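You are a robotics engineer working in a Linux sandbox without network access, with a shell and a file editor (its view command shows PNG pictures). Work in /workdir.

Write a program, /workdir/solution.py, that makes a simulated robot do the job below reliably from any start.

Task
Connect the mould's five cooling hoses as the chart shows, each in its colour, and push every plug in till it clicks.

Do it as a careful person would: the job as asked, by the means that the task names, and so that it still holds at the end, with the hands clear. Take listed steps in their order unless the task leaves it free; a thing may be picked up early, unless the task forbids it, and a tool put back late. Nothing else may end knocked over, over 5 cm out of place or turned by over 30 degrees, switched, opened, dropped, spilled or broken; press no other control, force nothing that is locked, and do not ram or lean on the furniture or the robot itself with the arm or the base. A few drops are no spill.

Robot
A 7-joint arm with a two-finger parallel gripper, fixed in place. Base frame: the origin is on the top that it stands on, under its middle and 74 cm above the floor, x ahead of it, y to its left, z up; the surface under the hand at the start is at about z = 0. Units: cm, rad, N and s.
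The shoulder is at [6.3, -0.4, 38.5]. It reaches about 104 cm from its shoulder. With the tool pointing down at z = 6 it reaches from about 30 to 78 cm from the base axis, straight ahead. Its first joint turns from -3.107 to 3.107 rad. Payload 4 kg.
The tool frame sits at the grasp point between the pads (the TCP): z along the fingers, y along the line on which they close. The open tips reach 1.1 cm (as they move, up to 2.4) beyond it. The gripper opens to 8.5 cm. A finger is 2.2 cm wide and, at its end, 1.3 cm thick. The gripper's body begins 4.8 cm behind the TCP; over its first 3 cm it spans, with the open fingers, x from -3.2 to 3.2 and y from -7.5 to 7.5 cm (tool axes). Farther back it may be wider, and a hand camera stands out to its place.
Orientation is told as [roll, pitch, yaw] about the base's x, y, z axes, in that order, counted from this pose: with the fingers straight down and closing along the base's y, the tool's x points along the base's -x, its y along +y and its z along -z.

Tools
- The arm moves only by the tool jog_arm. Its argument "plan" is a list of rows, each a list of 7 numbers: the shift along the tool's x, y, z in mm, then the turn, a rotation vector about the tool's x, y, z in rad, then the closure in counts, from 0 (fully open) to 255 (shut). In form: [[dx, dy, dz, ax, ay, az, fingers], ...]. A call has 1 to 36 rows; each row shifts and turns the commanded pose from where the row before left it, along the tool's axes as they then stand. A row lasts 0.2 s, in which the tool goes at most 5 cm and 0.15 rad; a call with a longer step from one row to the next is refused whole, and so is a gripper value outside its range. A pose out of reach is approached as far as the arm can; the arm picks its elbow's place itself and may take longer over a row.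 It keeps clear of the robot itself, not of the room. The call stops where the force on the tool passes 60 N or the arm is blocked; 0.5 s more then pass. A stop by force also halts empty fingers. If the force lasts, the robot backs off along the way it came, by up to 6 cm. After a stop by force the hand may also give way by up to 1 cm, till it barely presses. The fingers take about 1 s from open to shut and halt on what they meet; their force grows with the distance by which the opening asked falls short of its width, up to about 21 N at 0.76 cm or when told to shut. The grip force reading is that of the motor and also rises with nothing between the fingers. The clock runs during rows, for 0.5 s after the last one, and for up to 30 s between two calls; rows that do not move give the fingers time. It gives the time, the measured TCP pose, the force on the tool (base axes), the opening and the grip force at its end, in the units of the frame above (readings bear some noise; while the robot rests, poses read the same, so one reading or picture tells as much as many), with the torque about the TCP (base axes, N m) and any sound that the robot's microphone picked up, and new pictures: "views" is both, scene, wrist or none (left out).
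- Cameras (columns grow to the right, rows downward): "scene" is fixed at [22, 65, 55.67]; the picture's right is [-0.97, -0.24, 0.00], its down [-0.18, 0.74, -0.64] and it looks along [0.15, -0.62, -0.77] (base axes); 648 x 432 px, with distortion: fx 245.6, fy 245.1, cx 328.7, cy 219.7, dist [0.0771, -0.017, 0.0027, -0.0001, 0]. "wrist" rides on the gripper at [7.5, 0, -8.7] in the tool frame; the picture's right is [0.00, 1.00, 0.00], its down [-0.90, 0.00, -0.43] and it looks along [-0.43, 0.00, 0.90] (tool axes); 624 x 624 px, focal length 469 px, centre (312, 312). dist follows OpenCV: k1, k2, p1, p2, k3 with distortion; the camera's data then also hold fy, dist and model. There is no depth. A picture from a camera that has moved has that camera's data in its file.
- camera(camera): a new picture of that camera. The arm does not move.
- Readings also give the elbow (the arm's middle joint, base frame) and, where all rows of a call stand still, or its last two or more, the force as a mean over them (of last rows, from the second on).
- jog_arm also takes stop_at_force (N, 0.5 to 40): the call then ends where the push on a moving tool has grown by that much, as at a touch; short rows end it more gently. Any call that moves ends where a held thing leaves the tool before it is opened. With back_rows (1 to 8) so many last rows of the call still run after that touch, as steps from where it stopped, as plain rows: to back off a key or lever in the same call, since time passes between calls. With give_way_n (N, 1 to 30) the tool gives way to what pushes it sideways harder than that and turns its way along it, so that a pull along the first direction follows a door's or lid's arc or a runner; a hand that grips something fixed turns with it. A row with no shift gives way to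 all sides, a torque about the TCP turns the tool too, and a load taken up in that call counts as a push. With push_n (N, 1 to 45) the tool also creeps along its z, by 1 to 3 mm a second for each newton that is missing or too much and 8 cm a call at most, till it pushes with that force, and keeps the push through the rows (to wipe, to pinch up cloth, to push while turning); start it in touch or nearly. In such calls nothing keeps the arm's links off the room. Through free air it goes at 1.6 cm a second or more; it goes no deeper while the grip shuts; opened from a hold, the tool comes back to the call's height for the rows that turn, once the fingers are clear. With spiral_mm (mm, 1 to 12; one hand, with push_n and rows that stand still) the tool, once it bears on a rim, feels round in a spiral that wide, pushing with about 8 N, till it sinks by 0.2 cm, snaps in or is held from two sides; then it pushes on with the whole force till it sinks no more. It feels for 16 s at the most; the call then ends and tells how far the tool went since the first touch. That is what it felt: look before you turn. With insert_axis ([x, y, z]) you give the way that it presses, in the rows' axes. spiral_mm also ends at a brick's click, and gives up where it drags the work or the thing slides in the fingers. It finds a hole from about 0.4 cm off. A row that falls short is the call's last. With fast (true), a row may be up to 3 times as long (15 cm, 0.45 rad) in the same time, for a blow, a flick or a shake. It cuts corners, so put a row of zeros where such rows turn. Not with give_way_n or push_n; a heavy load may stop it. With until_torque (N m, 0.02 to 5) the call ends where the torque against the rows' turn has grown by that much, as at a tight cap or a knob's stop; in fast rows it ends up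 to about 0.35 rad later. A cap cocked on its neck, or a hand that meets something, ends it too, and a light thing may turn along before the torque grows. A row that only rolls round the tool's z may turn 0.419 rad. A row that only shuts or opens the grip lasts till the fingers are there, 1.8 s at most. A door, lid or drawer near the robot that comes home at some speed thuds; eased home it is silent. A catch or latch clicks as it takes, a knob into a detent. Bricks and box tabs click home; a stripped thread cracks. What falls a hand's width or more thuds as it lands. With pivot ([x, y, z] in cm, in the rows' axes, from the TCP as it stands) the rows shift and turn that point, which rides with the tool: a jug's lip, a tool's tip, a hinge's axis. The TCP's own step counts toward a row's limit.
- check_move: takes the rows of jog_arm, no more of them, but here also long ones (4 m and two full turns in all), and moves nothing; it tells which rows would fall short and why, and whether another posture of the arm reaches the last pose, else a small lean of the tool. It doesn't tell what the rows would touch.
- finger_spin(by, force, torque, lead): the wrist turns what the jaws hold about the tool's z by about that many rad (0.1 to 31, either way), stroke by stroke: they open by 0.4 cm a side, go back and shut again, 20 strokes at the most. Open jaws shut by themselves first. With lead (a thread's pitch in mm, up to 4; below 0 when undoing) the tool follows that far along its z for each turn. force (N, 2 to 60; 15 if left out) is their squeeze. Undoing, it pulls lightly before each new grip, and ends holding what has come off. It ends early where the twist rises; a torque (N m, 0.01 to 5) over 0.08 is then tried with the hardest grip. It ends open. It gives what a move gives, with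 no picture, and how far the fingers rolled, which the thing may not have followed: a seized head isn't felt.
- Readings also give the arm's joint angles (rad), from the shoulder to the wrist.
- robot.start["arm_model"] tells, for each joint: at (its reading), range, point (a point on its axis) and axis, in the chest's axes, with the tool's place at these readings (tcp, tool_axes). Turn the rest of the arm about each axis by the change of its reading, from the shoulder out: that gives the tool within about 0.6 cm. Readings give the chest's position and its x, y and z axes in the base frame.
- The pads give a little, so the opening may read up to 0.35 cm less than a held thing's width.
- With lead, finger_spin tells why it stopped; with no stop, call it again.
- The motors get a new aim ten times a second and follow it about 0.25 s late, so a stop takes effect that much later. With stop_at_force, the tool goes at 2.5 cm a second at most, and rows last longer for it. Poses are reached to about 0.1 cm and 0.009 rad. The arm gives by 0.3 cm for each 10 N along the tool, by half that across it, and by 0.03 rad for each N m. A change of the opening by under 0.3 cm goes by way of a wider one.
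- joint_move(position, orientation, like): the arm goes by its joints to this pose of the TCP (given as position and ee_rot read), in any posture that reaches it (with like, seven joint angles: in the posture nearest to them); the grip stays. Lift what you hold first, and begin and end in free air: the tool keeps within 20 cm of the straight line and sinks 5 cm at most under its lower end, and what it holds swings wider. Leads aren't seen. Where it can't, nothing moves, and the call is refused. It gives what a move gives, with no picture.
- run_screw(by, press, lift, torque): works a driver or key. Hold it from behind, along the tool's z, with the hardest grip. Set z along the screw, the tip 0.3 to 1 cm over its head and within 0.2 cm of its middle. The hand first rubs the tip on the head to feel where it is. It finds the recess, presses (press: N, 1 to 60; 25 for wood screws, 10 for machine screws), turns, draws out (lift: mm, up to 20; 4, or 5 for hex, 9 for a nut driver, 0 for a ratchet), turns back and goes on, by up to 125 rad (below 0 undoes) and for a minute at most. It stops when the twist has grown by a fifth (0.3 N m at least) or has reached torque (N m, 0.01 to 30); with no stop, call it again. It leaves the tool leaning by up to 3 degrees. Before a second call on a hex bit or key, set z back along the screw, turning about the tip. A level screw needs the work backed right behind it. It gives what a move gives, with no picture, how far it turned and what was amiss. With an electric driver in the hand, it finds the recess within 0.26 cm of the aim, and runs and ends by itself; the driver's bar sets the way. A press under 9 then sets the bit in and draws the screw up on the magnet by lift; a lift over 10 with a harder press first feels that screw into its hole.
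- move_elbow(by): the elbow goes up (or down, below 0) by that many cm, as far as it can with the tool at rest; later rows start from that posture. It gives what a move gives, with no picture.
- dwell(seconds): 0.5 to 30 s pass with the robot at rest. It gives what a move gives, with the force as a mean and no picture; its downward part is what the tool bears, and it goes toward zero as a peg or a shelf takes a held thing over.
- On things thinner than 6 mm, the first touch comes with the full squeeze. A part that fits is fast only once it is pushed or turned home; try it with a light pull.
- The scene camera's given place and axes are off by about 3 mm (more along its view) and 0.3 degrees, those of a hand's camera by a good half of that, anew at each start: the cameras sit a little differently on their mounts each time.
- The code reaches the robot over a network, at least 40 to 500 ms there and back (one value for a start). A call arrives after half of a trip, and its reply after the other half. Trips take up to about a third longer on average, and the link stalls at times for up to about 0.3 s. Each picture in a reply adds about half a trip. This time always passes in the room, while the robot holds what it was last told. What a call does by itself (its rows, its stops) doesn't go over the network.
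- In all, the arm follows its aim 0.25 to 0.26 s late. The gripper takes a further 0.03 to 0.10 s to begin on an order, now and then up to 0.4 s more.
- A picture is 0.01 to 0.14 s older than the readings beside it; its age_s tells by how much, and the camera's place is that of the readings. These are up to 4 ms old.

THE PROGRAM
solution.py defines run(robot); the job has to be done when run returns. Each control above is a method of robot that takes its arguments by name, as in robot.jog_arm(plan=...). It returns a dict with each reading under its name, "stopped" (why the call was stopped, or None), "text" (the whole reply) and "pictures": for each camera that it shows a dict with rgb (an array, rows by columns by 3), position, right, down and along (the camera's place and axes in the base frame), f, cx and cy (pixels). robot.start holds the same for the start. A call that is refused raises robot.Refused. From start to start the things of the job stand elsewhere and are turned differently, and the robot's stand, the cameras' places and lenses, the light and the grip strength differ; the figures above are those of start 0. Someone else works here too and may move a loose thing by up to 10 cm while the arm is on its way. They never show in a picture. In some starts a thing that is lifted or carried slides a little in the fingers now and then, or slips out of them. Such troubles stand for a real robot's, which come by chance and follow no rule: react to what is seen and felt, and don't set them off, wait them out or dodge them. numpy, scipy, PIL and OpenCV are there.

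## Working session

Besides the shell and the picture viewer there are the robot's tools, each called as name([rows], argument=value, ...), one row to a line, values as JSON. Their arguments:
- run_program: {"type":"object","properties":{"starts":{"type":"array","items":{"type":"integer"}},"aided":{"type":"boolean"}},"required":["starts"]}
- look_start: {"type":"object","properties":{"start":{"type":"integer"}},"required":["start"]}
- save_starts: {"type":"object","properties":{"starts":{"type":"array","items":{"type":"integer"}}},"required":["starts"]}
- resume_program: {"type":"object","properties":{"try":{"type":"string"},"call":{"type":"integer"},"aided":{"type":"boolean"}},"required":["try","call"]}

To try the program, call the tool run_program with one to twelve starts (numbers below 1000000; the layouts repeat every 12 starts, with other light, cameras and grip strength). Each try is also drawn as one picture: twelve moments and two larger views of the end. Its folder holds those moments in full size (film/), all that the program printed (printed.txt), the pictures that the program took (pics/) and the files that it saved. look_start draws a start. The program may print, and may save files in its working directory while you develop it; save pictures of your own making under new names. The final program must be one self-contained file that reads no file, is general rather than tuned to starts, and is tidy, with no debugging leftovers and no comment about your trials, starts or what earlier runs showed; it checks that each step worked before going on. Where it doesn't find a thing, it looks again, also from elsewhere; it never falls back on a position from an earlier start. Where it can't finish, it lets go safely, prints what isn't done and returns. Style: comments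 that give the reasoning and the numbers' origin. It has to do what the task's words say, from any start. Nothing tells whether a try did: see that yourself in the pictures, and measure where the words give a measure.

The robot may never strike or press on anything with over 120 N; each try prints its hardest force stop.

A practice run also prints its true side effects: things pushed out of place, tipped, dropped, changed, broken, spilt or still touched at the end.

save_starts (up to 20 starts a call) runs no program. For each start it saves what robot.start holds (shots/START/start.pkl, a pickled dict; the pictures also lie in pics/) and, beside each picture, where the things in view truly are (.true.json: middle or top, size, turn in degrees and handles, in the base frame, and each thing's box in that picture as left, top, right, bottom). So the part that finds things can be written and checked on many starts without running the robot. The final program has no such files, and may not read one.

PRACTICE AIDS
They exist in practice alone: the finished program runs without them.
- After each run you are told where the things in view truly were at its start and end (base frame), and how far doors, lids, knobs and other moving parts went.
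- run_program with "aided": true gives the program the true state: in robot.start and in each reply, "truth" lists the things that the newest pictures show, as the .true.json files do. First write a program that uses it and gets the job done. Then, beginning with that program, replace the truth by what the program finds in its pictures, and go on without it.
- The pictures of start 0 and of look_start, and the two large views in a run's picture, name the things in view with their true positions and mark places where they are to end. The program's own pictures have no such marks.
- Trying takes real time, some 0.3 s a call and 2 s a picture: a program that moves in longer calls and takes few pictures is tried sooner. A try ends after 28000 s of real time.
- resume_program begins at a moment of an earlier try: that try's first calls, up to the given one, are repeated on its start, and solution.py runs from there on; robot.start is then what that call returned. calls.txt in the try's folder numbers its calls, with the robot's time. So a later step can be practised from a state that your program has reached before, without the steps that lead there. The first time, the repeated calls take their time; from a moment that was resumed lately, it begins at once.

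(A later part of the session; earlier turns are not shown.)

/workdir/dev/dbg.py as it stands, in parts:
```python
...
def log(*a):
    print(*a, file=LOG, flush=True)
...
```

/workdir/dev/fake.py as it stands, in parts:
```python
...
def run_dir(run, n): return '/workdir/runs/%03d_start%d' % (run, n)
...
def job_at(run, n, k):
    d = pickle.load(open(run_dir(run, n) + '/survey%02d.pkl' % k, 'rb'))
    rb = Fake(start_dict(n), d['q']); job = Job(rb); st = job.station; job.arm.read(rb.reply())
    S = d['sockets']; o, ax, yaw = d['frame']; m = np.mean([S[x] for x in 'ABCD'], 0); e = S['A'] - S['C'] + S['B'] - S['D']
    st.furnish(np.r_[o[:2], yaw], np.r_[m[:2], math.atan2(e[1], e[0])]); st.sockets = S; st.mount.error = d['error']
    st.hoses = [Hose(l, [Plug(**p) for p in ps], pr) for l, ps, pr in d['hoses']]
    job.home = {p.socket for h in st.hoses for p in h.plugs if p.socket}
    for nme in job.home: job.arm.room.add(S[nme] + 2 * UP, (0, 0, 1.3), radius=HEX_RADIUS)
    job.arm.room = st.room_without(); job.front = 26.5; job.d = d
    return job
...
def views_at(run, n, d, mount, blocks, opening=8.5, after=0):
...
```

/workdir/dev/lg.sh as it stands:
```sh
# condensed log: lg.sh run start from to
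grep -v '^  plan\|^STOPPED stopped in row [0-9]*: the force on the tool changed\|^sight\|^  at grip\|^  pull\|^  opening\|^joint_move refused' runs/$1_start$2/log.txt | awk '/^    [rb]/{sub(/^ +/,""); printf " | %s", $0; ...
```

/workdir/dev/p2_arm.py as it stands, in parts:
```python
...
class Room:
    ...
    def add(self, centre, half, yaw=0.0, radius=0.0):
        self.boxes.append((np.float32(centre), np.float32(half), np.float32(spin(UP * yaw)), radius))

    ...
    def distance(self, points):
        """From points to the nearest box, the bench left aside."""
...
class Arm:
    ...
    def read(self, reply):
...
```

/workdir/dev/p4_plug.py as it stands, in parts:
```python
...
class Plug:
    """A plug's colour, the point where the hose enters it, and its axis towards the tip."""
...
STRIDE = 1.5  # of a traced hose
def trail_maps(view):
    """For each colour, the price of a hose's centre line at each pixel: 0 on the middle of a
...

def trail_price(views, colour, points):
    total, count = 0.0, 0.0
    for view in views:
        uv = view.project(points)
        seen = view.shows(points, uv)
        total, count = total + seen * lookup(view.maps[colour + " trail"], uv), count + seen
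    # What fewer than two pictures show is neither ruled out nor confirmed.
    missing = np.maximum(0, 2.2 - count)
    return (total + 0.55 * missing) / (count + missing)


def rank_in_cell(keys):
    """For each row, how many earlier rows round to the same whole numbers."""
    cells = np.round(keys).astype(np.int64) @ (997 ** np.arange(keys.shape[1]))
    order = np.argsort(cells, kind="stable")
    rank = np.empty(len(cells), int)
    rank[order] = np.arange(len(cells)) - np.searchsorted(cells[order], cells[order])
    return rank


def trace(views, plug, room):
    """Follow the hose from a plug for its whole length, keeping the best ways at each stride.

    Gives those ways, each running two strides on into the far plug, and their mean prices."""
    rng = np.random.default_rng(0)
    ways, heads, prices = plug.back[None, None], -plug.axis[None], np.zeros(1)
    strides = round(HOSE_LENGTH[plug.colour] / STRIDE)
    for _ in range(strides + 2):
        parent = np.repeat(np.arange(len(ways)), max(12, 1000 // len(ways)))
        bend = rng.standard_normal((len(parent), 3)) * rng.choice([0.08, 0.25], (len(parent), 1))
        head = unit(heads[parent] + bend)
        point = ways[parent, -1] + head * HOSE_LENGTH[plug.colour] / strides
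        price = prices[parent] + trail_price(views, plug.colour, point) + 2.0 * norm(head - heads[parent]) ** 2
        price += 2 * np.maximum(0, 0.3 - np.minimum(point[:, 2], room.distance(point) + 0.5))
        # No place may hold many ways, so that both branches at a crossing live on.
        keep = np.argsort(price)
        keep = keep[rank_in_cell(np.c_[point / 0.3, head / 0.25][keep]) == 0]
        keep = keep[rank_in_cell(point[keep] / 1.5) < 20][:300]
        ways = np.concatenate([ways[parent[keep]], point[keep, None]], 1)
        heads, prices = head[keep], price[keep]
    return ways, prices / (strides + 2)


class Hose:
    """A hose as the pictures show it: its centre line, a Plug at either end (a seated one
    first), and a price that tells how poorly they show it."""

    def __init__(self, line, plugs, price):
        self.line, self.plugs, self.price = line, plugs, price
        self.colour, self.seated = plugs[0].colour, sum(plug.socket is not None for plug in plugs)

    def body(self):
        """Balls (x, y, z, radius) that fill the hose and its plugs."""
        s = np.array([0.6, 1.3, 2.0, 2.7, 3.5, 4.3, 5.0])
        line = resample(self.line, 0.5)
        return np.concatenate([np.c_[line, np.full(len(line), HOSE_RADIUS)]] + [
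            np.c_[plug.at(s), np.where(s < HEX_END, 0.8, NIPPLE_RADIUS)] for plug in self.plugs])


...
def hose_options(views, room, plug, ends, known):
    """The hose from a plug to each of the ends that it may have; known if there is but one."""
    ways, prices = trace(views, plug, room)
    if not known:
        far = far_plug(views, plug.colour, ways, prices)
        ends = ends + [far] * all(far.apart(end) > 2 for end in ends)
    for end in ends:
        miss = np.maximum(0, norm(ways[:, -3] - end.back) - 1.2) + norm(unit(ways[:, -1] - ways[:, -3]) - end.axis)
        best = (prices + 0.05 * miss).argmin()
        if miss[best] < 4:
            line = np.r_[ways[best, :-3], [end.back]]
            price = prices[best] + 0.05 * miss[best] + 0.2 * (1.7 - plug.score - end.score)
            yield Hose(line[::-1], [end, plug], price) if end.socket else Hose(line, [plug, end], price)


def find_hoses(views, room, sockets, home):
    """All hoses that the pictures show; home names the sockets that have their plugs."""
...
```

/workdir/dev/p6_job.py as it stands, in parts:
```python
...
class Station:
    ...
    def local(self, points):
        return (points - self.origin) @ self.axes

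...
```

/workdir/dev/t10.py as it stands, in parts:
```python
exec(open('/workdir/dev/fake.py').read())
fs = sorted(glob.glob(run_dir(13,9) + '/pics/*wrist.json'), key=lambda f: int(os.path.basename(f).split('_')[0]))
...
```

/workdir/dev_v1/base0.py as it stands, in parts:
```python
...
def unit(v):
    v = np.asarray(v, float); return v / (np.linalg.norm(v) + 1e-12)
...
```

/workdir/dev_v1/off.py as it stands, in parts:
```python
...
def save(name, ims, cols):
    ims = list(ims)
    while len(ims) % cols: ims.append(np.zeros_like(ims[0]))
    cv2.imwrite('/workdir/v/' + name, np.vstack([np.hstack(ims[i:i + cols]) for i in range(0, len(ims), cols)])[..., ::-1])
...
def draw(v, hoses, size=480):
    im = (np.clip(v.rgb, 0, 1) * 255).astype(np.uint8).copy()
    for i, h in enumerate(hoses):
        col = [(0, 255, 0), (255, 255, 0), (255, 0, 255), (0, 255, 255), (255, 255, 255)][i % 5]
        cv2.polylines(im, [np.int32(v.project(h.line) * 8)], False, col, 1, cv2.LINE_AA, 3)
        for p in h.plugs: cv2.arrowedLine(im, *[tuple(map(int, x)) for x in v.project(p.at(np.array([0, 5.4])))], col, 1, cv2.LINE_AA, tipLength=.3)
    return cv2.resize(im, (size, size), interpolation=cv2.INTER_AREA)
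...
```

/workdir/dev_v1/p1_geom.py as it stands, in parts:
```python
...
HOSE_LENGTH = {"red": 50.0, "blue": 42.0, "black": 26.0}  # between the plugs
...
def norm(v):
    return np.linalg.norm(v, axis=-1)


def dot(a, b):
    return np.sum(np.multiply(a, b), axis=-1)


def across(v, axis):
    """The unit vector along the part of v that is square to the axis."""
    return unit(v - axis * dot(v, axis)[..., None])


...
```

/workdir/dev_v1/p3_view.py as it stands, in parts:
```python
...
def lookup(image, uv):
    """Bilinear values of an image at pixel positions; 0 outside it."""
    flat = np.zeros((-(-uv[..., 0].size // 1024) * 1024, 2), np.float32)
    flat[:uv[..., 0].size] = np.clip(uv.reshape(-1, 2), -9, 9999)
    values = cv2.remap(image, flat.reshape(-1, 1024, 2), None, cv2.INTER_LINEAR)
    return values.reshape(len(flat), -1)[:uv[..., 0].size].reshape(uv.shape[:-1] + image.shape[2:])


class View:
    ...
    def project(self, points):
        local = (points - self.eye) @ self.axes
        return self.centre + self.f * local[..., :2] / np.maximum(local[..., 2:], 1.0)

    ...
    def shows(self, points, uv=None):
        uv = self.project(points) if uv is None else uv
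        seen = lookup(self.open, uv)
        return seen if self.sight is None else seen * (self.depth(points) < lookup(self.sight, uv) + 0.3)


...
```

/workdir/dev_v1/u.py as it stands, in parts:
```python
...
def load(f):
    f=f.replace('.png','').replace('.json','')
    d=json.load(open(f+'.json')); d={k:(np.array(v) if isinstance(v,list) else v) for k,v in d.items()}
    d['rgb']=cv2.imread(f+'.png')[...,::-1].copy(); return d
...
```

View /workdir/v/a.png

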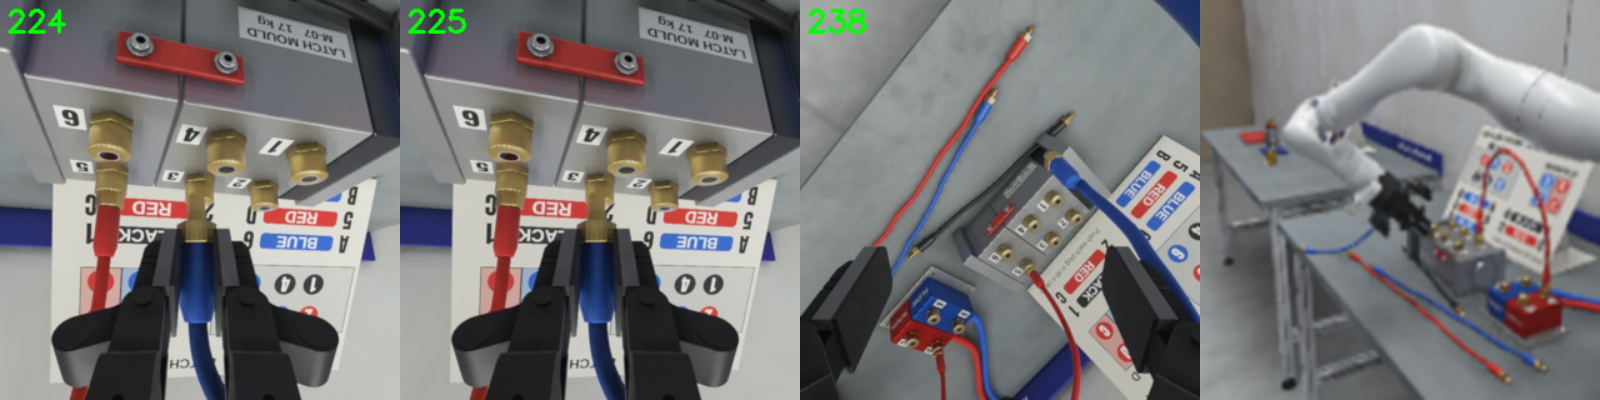

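```bash
cd /workdir; grep -v '^  plan\|^joint\|^    [rb]' runs/013_start7/log.txt | grep -v 'changed by as much' | grep -B12 -A3 "didn't click" | cut -c1-170; grep -A1 "  pull" runs/013*/log.txt | grep -o 'pull.*stopped in row [0-9]*' | awk '{print $NF}' | sort | uniq -c | tr '\n' ' '; echo; grep -h "fingers' way" -B3 runs/013*/log.txt | grep -v 'changed by\|^--' | cut -c1-130 | head -30; grep -h '  push' runs/01[23]*/log.txt | grep -c snap;  grep -h '  push' runs/01[23]*/log.txt | grep -v snap | cut -c1-80; grep -h '  poke' runs/013*/log.txt | awk '{print $2}' | sort | uniq -c
```

```text
survey 21 3 views t 1336 cpu 200
survey 22 6 views t 1352 cpu 207
CONNECT red 1 C
  close score 0.46 moved [ 0.1  -0.06  0.03] [ 0.02 -0.01 -0.02] true err [ 0.04 -0.11 -0.07] axis [ 0.01 -0.01 -0.01]
  at grip [0.07 0.11 0.06] [2.4 0.1 4.5] None
  opening 1.42
  held score 0.70 moved [ 0.1  -0.05  0.05] [ 0.   -0.02 -0.  ] true err [ 0.23 -0.08 -0.07] axis [ 0.21 -0.04 -0.16]
  poke 0.0 [-0.02 -0.11 -0.13] [-0.9  0.1  1. ]  True
  poke -0.22 [-0.08  0.22 -0.14] [-0.5  0.8  0.8]  True
  poke 0.22 [ 0.44 -0.38 -0.97] [ 2.6 -3.4  1.7]  False
  push [ 0.48 -0.43 -1.21] [ 2.7 -1.4  3.9]  True
  push [ 0.59 -0.3  -1.22] [-0.6 -0.3  4.2]  True
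TROUBLE the plug didn't click in socket C
HEARD pop at 1454.0
survey 23 7 views t 1482 cpu 218
CONNECT red 1 C
      6 3      25 4      26 5       2 6 
  close score 0.59 moved [0.19 0.09 0.23] [-0.03 -0.03  0.03] true err [0.03 0.08 0.02] axis [ 0.03  0.01 -0.02]
TROUBLE something is in the fingers' way
SHIFT black
TROUBLE something is in the fingers' way
SHIFT red
TROUBLE something is in the fingers' way
SHIFT red
TROUBLE something is in the fingers' way
  close score 0.74 moved [ 0.07 -0.08  0.04] [ 0.01  0.02 -0.01] true err [ 0.   -0.05 -0.03] axis [ 0.02  0.01 -0.01]
TROUBLE something is in the fingers' way
  close score 0.46 moved [-0.04 -0.03  0.1 ] [ 0.03 -0.01 -0.04] true err [-0.11  0.02  0.08] axis [-0.01  0.02  0.01]
TROUBLE something is in the fingers' way
  close score 0.46 moved [-0.03 -0.01  0.11] [ 0.02 -0.04 -0.02] true err [-0.11  0.04  0.15] axis [ 0.    0.02 -0.  ]
TROUBLE something is in the fingers' way
79
  push [-0.08  0.15 -0.97] [-3.7  0.9  2.6]  True
  push [-0.11  0.2  -1.23] [-3.3 -0.1 -5.5]  True
  push [ 0.48 -0.43 -1.21] [ 2.7 -1.4  3.9]  True
  push [ 0.59 -0.3  -1.22] [-0.6 -0.3  4.2]  True
      7 -0.22
      1 -0.44
     60 0.0
      5 0.22
      1 0.44
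```

```bash
cd /workdir; ls runs/013_start8/pics | sed -n '20,26p'; cat runs/013_start8/pics/$(ls runs/013_start8/pics | grep wrist.json | sed -n 20p) | head -c 600; echo; du -sh runs; df -h /workdir | tail -1; sh dev/lg.sh 013 3 2 200 260 | grep -v '^ \(close\|held\|poke\|push\)' | grep -B2 -A1 "isn't plainly" | head -8
```

```text
035_wrist.png
038_wrist.json
038_wrist.png
040_wrist.json
040_wrist.png
047_wrist.json
047_wrist.png
{"position": [22.43, -17.01, 54.98], "right": [-0.9845, -0.002, -0.1757], "down": [-0.0099, 0.999, 0.0441], "along": [0.1755, 0.0452, -0.9834], "f": 469.0, "cx": 312.0, "cy": 312.0, "age_s": 0.039}
2.1G	runs
/dev/vda        252G  3.5G   78G   5% /
survey 9 4 views t 645 | red 0.50 D 5 | red 0.25 2 C | blue 0.26 B 3 | blue 0.55 6 [-27 3 53] 0.00 | black 0.33 [12 10 1] 0.76 [-19 7 1] 0.68
survey 10 7 views t 662 | red 0.23 D 5 | red 0.18 2 C | blue 0.26 3 B | blue 0.60 6 [-10 16 55] 0.00 | black 0.32 [-19 7 1] 0.63 [12 10 1] 0.80
TROUBLE the next hose isn't plainly seen
survey 11 4 views t 683 | red 0.50 D 5 | red 0.25 C 2 | blue 0.31 3 B | blue 0.52 6 [-27 3 53] 0.00 | black 0.33 [12 10 1] 0.77 [-19 7 1] 0.67
survey 12 7 views t 700 | red 0.22 5 D | red 0.18 C 2 | blue 0.27 3 B | blue 0.61 6 [-27 3 52] 0.00 | black 0.32 [-19 7 1] 0.63 [12 10 1] 0.80
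TROUBLE the next hose isn't plainly seen
survey 13 4 views t 730 | red 0.50 D 5 | red 0.24 C 2 | blue 0.30 3 B | blue 0.54 6 [-26 3 53] 0.00 | black 0.33 [12 10 1] 0.75 [-19 7 1] 0.67
survey 14 7 views t 747 | red 0.20 D 5 | red 0.18 2 C | blue 0.28 B 3 | blue 0.59 6 [-26 3 53] 0.00 | black 0.33 [-19 7 1] 0.64 [12 10 1] 0.79
```

View /workdir/runs/013_start8/survey11.jpg

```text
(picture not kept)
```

```bash
cd /workdir/dev
cat > t11.py <<'E'
exec(open('/workdir/dev/fake.py').read())
import re, multiprocessing as mp
def cases(runs):
    out = []
    for d in sorted(sum([glob.glob('/workdir/runs/%03d_start*' % r) for r in runs], [])):
        run, n = map(int, re.findall(r'(\d+)_start(\d+)', d)[0]); fresh = True; last = None
        for l in open(d + '/log.txt'):
            if l.startswith(('  push', 'SHIFT')): fresh = True
            if l.startswith('survey') and fresh: out.append((run, n, int(l.split()[1]))); fresh = False
    return out
def retrace(c, show=False):
    job = job_at(*c); st = job.station; t = time.process_time()
    views = views_at(c[0], c[1], job.d, st.mount, st.blocks.boxes)
    for v in views: trail_maps(v)
    old = st.hoses; hoses = find_hoses(views, st.blocks, st.sockets, job.home)
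    bad = len(hoses) < 5 or any(h.seated < 2 and (h.price > SURE or min(p.score for p in h.plugs) < 0.3) for h in hoses)
    s = ' | '.join(f"{h.colour[:3]} {h.price:.2f} " + ' '.join(p.socket or f'{np.round(st.local(p.at(2.7))).astype(int)}{p.score:.1f}' for p in h.plugs) for h in hoses if h.seated < 2 and (show or h.price > .36 or min(p.score for p in h.plugs) < .4))
    if show: save('a.jpg', [draw(v, hoses, 420) for v in views], 4)
    return c, bad, len(views), len(hoses), re.sub(' +', ' ', s), time.process_time() - t, sum(h.price == 0.5 for h in hoses), sum(h.seated == 2 for h in hoses)
if len(sys.argv) == 4 and sys.argv[1] != 'all': print(retrace(tuple(map(int, sys.argv[1:])), True))
elif len(sys.argv) > 1:
    C = cases(list(map(int, sys.argv[2:]))) if sys.argv[1] == 'all' else pickle.load(open('/tmp/bad.pkl', 'rb'))
    sys.modules['offline'] = sys.modules['__main__']
    with mp.Pool(2) as pool: res = pool.map(retrace, C, 4)
    for r in res:
        if r[1]: print(r[0], r[2], 'views', r[3], 'hoses', r[4])
    print(len(res), 'cases', sum(r[1] for r in res), 'bad; cpu %.1f' % np.mean([r[5] for r in res]), 'arches lost', sum(r[6] for r in res), 'of', sum(r[7] for r in res))
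    if sys.argv[1] == 'all': pickle.dump([r[0] for r in res if r[1]], open('/tmp/bad.pkl', 'wb'))
E
export OMP_NUM_THREADS=1 OPENBLAS_NUM_THREADS=1; time python3 t11.py all 12 13
```

```text
(12, 0, 5) 4 views 4 hoses red 0.54 5 [ 5 1 63]0.0
(12, 0, 7) 4 views 3 hoses 
(12, 0, 9) 4 views 4 hoses 
(12, 0, 11) 4 views 4 hoses 
(12, 0, 13) 4 views 4 hoses 
(12, 0, 15) 4 views 4 hoses 
(12, 0, 17) 4 views 3 hoses 
(12, 0, 19) 4 views 4 hoses 
(12, 0, 21) 4 views 3 hoses 
(12, 0, 23) 4 views 4 hoses 
(12, 0, 25) 4 views 3 hoses 
(12, 10, 8) 4 views 4 hoses 
(12, 10, 11) 4 views 4 hoses 
(12, 10, 13) 4 views 4 hoses 
(12, 10, 15) 4 views 4 hoses 
(12, 10, 17) 4 views 4 hoses 
(13, 1, 8) 4 views 5 hoses red 0.56 D [-28 2 61]0.0
(13, 11, 8) 4 views 5 hoses blu 0.41 A [ 4 -10 1]0.0
(13, 11, 14) 4 views 5 hoses bla 0.52 1 [ 2 3 42]0.0
(13, 3, 9) 4 views 5 hoses blu 0.56 6 [-26 3 53]0.0
(13, 3, 63) 4 views 5 hoses bla 0.48 [11 14 1]0.6 [-19 16 1]0.6
(13, 4, 9) 3 views 5 hoses red 0.47 [-29 8 2]0.8 [-27 3 46]0.0
(13, 4, 12) 3 views 5 hoses red 0.43 [-29 9 2]0.8 [-27 -24 4]0.0
(13, 4, 36) 3 views 5 hoses bla 0.51 4 [ 2 4 42]0.0
(13, 4, 41) 3 views 5 hoses bla 0.53 4 [ 3 3 43]0.0
(13, 4, 47) 3 views 5 hoses bla 0.52 4 [ 2 4 42]0.0
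(13, 4, 49) 3 views 5 hoses bla 0.47 4 [-14 9 3]0.6
(13, 4, 53) 3 views 5 hoses bla 0.66 4 [-12 22 30]0.0
(13, 4, 55) 3 views 5 hoses bla 0.53 4 [ 2 4 43]0.0
(13, 5, 2) 4 views 5 hoses red 0.60 5 [-27 2 61]0.0
(13, 6, 20) 3 views 5 hoses red 0.54 5 [-36 -15 1]0.0
(13, 6, 32) 7 views 5 hoses red 0.53 5 [-44 -7 0]0.0
(13, 6, 33) 3 views 5 hoses red 0.57 5 [-42 17 1]0.0
(13, 7, 18) 4 views 5 hoses red 0.57 2 [ 4 5 66]0.0
(13, 7, 29) 4 views 5 hoses red 0.56 2 [ 6 1 66]0.0
(13, 7, 42) 4 views 5 hoses red 0.57 2 [ 5 2 66]0.0
(13, 7, 53) 4 views 5 hoses red 0.57 2 [ 4 1 66]0.0
(13, 8, 10) 4 views 5 hoses bla 0.56 1 [ 5 3 43]0.0
(13, 9, 1) 6 views 5 hoses red 0.36 [11 21 1]0.8 [-44 23 0]0.0
(13, 9, 5) 3 views 5 hoses red 0.27 [18 19 1]0.9 [-35 15 2]0.3 | blu 0.65 3 [ 4 4 57]0.0
138 cases 40 bad; cpu 5.8 arches lost 131 of 257
real	6m56.234s
user	13m17.969s
sys	0m10.447s
```

```bash
cd /workdir/dev; cat > ed.py <<'E'
def sub(f, a, b):
    s = open(f).read(); assert s.count(a) == 1, (f, a[:60], s.count(a)); open(f, 'w').write(s.replace(a, b))
def cut(f, a, b, new):
    """replace from the start of a up to (not including) b"""
    s = open(f).read(); assert s.count(a) == 1, (f, a[:60], s.count(a)); i = s.index(a); j = s.index(b, i + 1) if b else len(s); open(f, 'w').write(s[:i] + new + s[j:])
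E
python3 - <<'E'
from ed import *
sub('fake.py', '''    job.home = {p.socket for h in st.hoses for p in h.plugs if p.socket}
''', '''    job.home = set(); name = None
    for l in open(run_dir(run, n) + '/log.txt'):
        if l.startswith('CONNECT'): name = l.split()[3]
        if l.startswith(('  push', '  poke')) and 'snap' in l: job.home.add(name)
        if l.startswith('survey %d ' % k): break
''')
cut('p4_plug.py', 'def trail_price(', 'def rank_in_cell', '''def trail_price(views, colour, points):
    total, count = 0.0, 0.0
    for view in views:
        uv = view.project(points)
        seen = view.shows(points, uv)
        total, count = total + seen * lookup(view.maps[colour + " trail"], uv), count + seen
    # What fewer than two pictures show is neither ruled out nor confirmed.
    missing = np.maximum(0, 2.2 - count)
    return (total + 0.7 * missing) / (count + missing)


''')
cut('p4_plug.py', 'def trace(', 'class Hose', '''def trace(views, plug, room, goal=None, taken=None):
    """Follow the hose from a plug for its whole length, keeping the best ways at each stride.

    goal is the far plug, if known; taken is a search tree of points on other hoses.
    Gives the ways, each running two strides on into the far plug, and their mean prices."""
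    rng = np.random.default_rng(0)
    ways, heads, bends, prices = plug.back[None, None], -plug.axis[None], np.zeros((1, 3)), np.zeros(1)
    strides = round(HOSE_LENGTH[plug.colour] / STRIDE)
    stride = HOSE_LENGTH[plug.colour] / strides
    for left in range(strides - 1, -3, -1):
        parent = np.repeat(np.arange(len(ways)), max(8, 2400 // len(ways)))
        # A springy hose changes its bend but slowly.
        change = rng.standard_normal((len(parent), 3)) * rng.choice([0.08, 0.25], (len(parent), 1))
        head = unit(heads[parent] + 0.7 * bends[parent] + change)
        bend, point = head - heads[parent], ways[parent, -1] + head * stride
        price = prices[parent] + trail_price(views, plug.colour, point)
        price += 0.6 * dot(bend, bend) + 1.4 * norm(bend - 0.7 * bends[parent]) ** 2
        price += 2 * np.maximum(0, 0.3 - np.minimum(point[:, 2], room.distance(point) + 0.5))
        price += 0.2 * np.maximum(0, point[:, 2] - 14 - 0.4 * HOSE_LENGTH[plug.colour])  # no arch is higher
        if taken:
            price += 0.5 * (taken.query(point, distance_upper_bound=0.5)[0] < 0.5)
        ahead = np.maximum(0, norm(point - goal.back) - stride * abs(left) - 1.5) if goal else 0.0
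        # No place may hold many ways, so that both branches at a crossing live on.
        keep = np.argsort(price + ahead)
        keep = keep[rank_in_cell(np.c_[point / 0.3, head / 0.25][keep]) == 0]
        keep = keep[rank_in_cell(point[keep] / 1.5) < 20][:300]
        ways = np.concatenate([ways[parent[keep]], point[keep, None]], 1)
        heads, bends, prices = head[keep], bend[keep], price[keep]
    return ways, prices / (strides + 2)


''')
sub('p4_plug.py', "ways, prices = trace(views, plug, room)", "ways, prices = trace(views, plug, room, ends[0] if known else None)")
E
python3 - <<'E'
import pickle
C=pickle.load(open('/tmp/bad.pkl','rb')); C=[c for c in C if c[0]==13 or c==(12,0,5)]; pickle.dump(C,open('/tmp/bad.pkl','wb'))
E
export OMP_NUM_THREADS=1 OPENBLAS_NUM_THREADS=1; time python3 t11.py bad
```

```text
(13, 1, 8) 4 views 5 hoses red 0.44 D [-27 1 7]0.4
(13, 11, 8) 4 views 5 hoses blu 0.41 A [ 4 -10 1]0.0
(13, 3, 63) 4 views 5 hoses bla 0.49 [11 14 1]0.6 [-19 16 1]0.6
(13, 4, 41) 3 views 5 hoses bla 0.71 4 [-14 9 4]0.3
(13, 4, 53) 3 views 5 hoses bla 0.57 4 [-14 8 3]0.5
(13, 6, 20) 3 views 5 hoses red 0.47 5 [-33 -19 3]0.3
(13, 6, 32) 7 views 5 hoses red 0.57 5 [-31 -17 1]0.4
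(13, 6, 33) 3 views 5 hoses red 0.43 5 [-32 -18 2]0.5
(13, 7, 18) 4 views 5 hoses red 0.59 2 [ -8 -40 5]0.0
(13, 7, 29) 4 views 5 hoses red 0.78 2 [-16 -23 20]0.0
(13, 8, 10) 4 views 5 hoses bla 0.45 1 [-8 7 2]0.0
(13, 9, 1) 6 views 5 hoses red 0.42 [11 21 1]0.8 [-37 26 11]0.0
(13, 9, 5) 3 views 5 hoses red 0.31 [18 19 1]0.9 [-35 15 2]0.4 | blu 0.73 3 [ 0 15 1]0.0
25 cases 13 bad; cpu 5.0 arches lost 11 of 58
real	1m7.665s
user	2m5.421s
sys	0m1.695s
```

```bash
cd /workdir/dev; python3 t11.py 13 1 8; cp ../v/a.jpg ../v/b1.jpg; python3 t11.py 13 11 8; cp ../v/a.jpg ../v/b2.jpg;  python3 t11.py 13 3 63; cp ../v/a.jpg ../v/b3.jpg; python3 t11.py 13 6 20; python3 -c "
import cv2,numpy as np
cv2.imwrite('/workdir/v/a.jpg',np.vstack([cv2.imread('/workdir/v/%s.jpg'%x) for x in ('b1','b2','b3','a')]))"
```

```text
((13, 1, 8), True, 4, 5, 'red 0.44 D [-27 1 7]0.4 | red 0.13 [-42 11 1]0.9 [ 9 25 1]0.9 | blu 0.20 [15 27 1]0.9 [-29 17 1]0.9 | blu 0.17 [-23 26 1]0.8 [23 17 1]0.9 | bla 0.20 [-23 9 1]0.7 [8 9 1]0.8', 6.606835344, np.int64(0), 0)
((13, 11, 8), True, 4, 5, 'blu 0.41 A [ 4 -10 1]0.0 | bla 0.24 [7 7 1]0.7 [-24 8 1]0.7', 4.721858695, np.int64(0), 3)
((13, 3, 63), True, 4, 5, 'bla 0.49 [11 14 1]0.6 [-19 16 1]0.6', 4.128365, np.int64(0), 4)
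((13, 6, 20), True, 3, 5, 'red 0.47 5 [-33 -19 3]0.3 | red 0.24 [-34 13 1]0.5 [21 18 1]0.9 | blu 0.26 [13 25 1]0.9 [-34 23 1]0.5 | bla 0.21 [8 9 1]0.8 [-20 21 1]0.8', 4.211754009, np.int64(0), 1)
```

View /workdir/v/a.jpg

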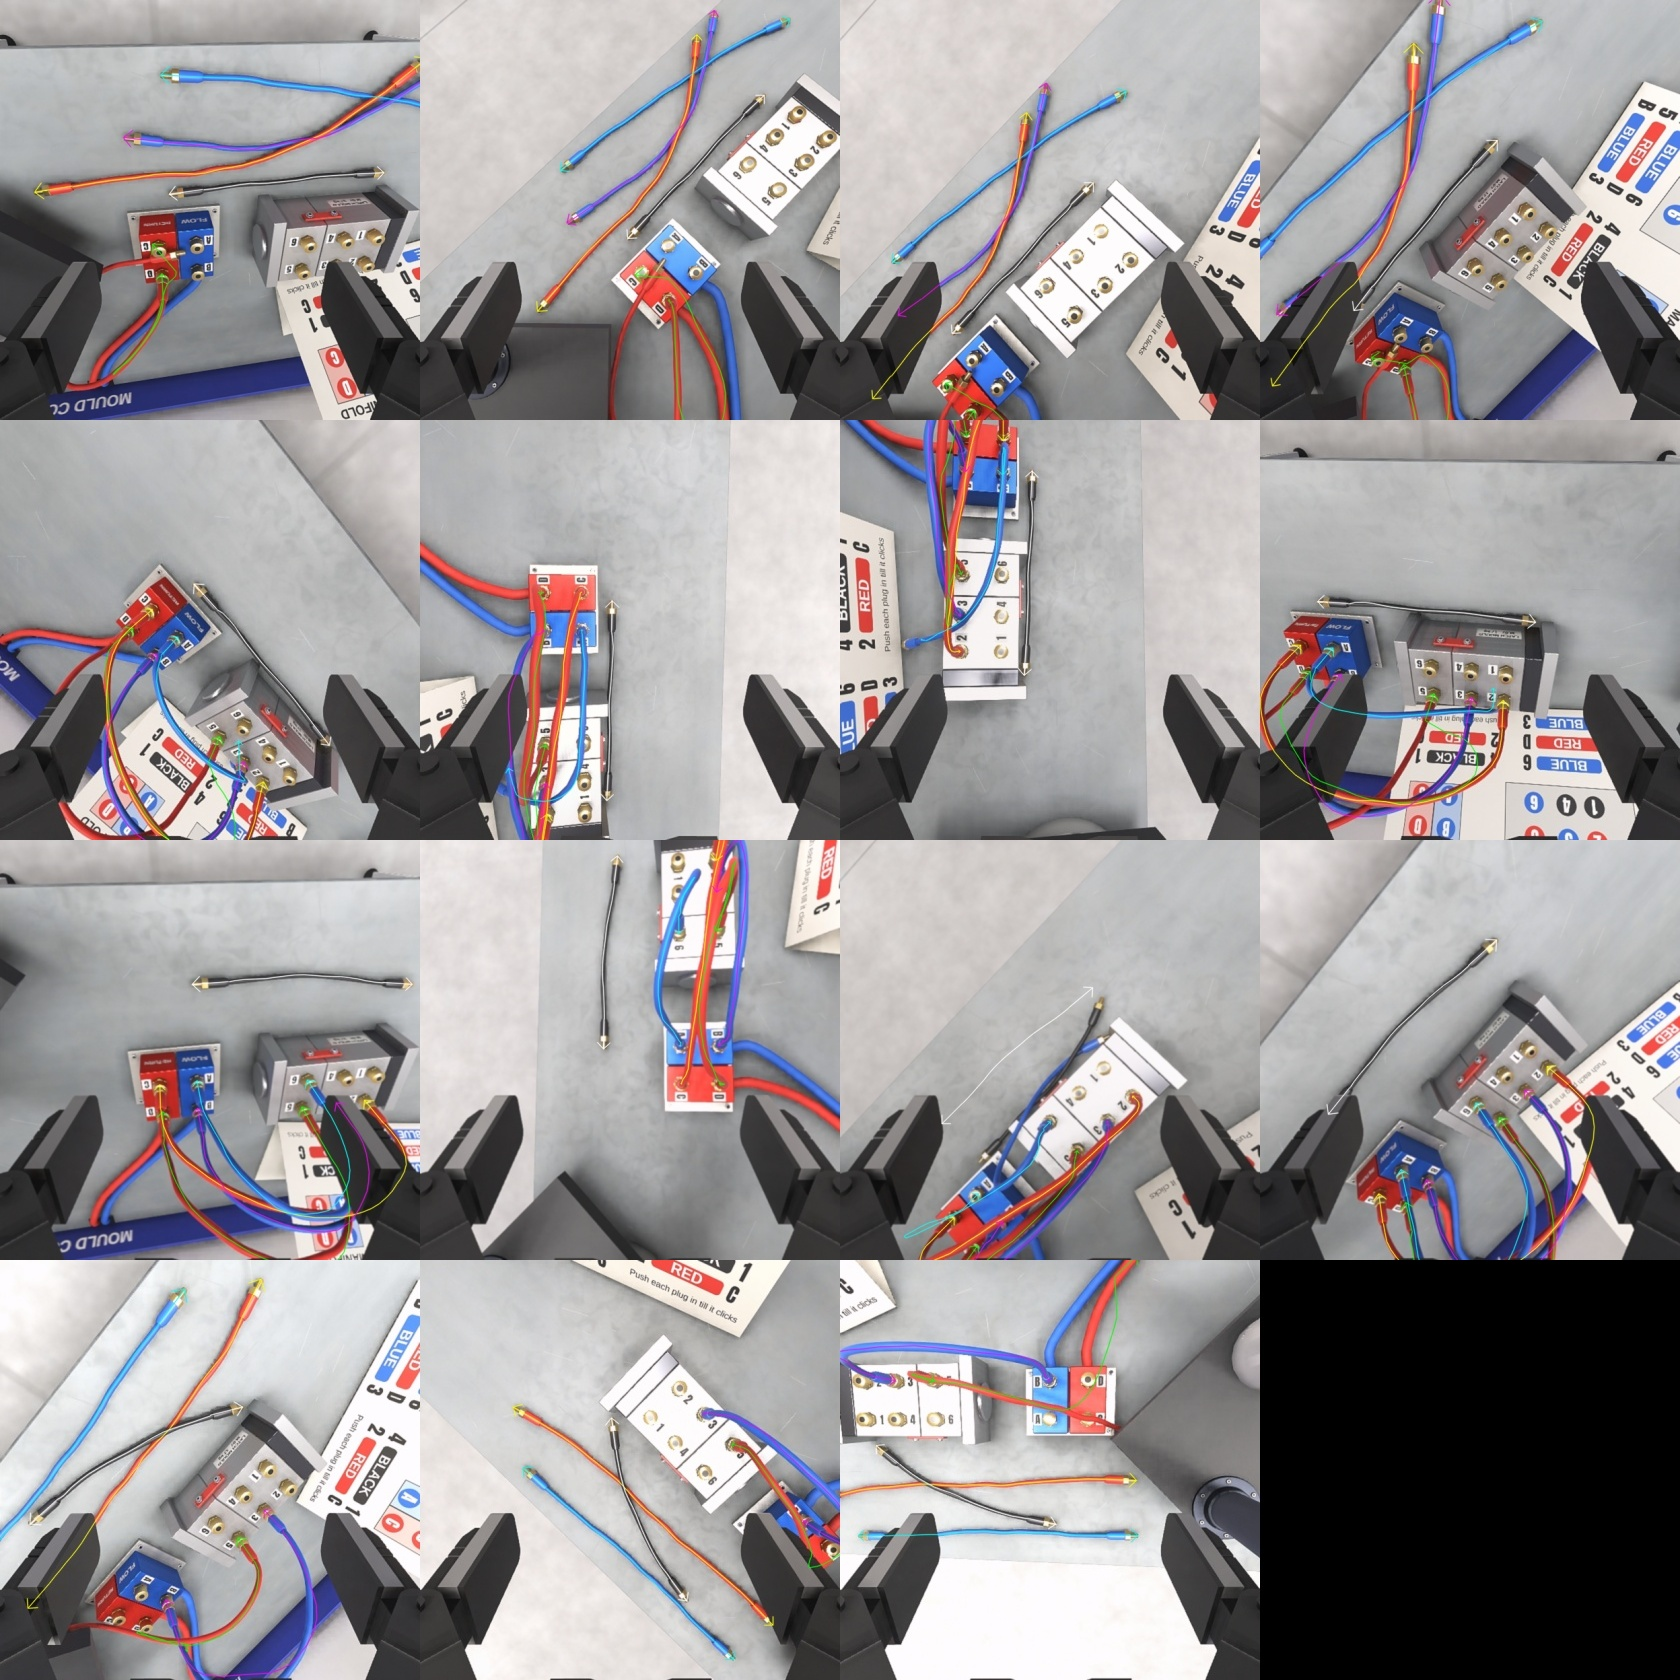

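```bash
cd /workdir; grep -h "fingers' way" -B6 runs/013*/log.txt | grep  'at grip\|^  shift\|CONNECT\|^SHIFT' | cut -c1-100; grep -h '  opening' runs/013*/log.txt | awk '{printf "%s ", $2}'; echo; cat > dev/t12.py <<'E'
exec(open('/workdir/dev/fake.py').read())
import multiprocessing as mp
def load(kind):
    out = []
    for f in sorted(glob.glob(f'/workdir/runs/01[3-9]_start*/{kind}*.pkl')):
        d = pickle.load(open(f, 'rb')); d['f'] = f; b = Plug(**d['before'])
        if d['T']:
            c, a = min(d['T'], key=lambda t: norm(t[0] - b.at(2.7)))
            if norm(c - b.at(2.7)) < 2: d['true'] = Plug(b.colour, c - 2.7 * a, a); out.append(d)
    return out
if sys.argv[1:] == ['stat']:
    for kind in ('close', 'held'):
        for key in ('before', 'seen'):
            E = []
            for d in load(kind):
                s, t, R = Plug(**d[key]), d['true'], d['R']; n = across(R[:, 2], t.axis); fr = np.array([t.axis, n, np.cross(t.axis, n)])
                if s.axis @ t.axis > 0.8: E.append(np.r_[fr @ (s.at(2.7) - t.at(2.7)), fr[1:] @ (s.at(5.4) - t.at(5.4)), fr[1:] @ (s.axis - t.axis)])
            E = np.array(E); print(kind, key, len(E), 'median', np.median(E, 0), 'sd', E.std(0), 'max', np.abs(E).max(0))
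E
python3 dev/t12.py stat
```

```text
CONNECT black 1 4
  at grip [-0.12 -0.47  0.56] [-1.6 -1.1  0.7] stopped in row 8: the force on the tool changed by as
  shift black price 0.5 3.6 [-11.59   7.72   2.99] -> [-11.57  17.21   3.4 ]
SHIFT black
  at grip [-0.76 -0.3   1.41] [-0.8 -2.1  1. ] stopped in row 5: the force on the tool changed by as
  shift red price 1.5 1.8 [-30.08 -16.44   2.88] -> [-25.04  17.42   2.88]
SHIFT red
  at grip [0.07 0.33 1.86] [0.8 0.2 0.7] stopped in row 4: the force on the tool changed by as much 
  shift red price 1.6 2.3 [-29.14 -13.33   2.72] -> [-21.79  17.31   2.72]
SHIFT red
  at grip [ 0.68 -0.32  2.06] [ 0.5 -0.9  1.3] stopped in row 4: the force on the tool changed by as
CONNECT red 1 C
  at grip [ 0.45 -0.61  0.94] [-1.   0.2  0.5] stopped in row 7: the force on the tool changed by as
CONNECT red 1 C
  at grip [ 0.22 -0.06  0.66] [0.3 0.1 1.8] stopped in row 8: the force on the tool changed by as mu
  shift red price 0.2 2.0 [-24.32 -15.12   7.57] -> [-21.73 -20.11   7.57]
CONNECT red 1 C
  at grip [0.13 0.14 0.79] [0.  0.  1.6] stopped in row 8: the force on the tool changed by as much 
1.5 1.47 1.49 1.48 1.48 1.48 0.64 1.49 1.5 1.47 1.48 1.46 1.49 1.48 0.64 0.67 1.44 0.63 1.49 1.47 1.5 1.49 1.48 1.48 1.49 1.5 1.47 1.5 1.49 1.51 0.64 1.48 1.46 1.48 1.47 1.48 1.48 1.49 1.48 1.49 0.64 1.49 1.4 0.65 1.46 1.43 1.46 1.48 1.48 1.47 1.48 1.48 1.44 1.5 1.47 1.5 1.45 1.43 1.46 1.54 1.48 1.51 1.47 1.49 1.79 1.74 0.66 0.7 1.47 1.49 1.49 1.44 1.47 1.51 1.48 1.47 0.65 0.7 1.47 0.64 0.63 0.63 1.47 1.46 1.45 1.47 0.63 1.44 1.53 1.5 1.5 1.49 0.66 0.63 0.65 1.48 1.53 1.49 1.48 1.5 1.45 1.48 1.49 1.46 1.67 1.47 1.19 1.48 1.49 1.48 1.48 1.42 0.64 1.78 1.49 1.47 1.49 1.49 1.49 1.46 1.48 1.48 1.48 1.52 1.72 1.54 1.49 1.48 1.43 1.5 0.62 1.46 1.46 1.45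 1.51 1.51 1.5 1.5 1.5 1.55 1.48 1.48 1.49 1.46 1.46 1.46 
close before 120 median [-0.05  0.05 -0.01  0.04 -0.02 -0.   -0.  ] sd [0.12 0.2  0.12 0.18 0.13 0.07 0.02] max [0.46 1.11 0.9  1.08 0.78 0.47 0.09]
close seen 121 median [-0.02  0.04 -0.01  0.07 -0.02  0.01  0.  ] sd [0.06 0.07 0.05 0.11 0.08 0.02 0.02] max [0.15 0.58 0.13 0.73 0.19 0.07 0.09]
held before 59 median [-0.04  0.03  0.    0.04  0.02  0.    0.  ] sd [0.08 0.09 0.04 0.17 0.08 0.05 0.02] max [0.25 0.39 0.09 0.87 0.19 0.26 0.04]
held seen 59 median [ 0.03  0.08 -0.03  0.05 -0.02 -0.01 -0.  ] sd [0.05 0.1  0.07 0.2  0.11 0.05 0.02] max [0.15 0.38 0.22 0.93 0.29 0.26 0.05]
```

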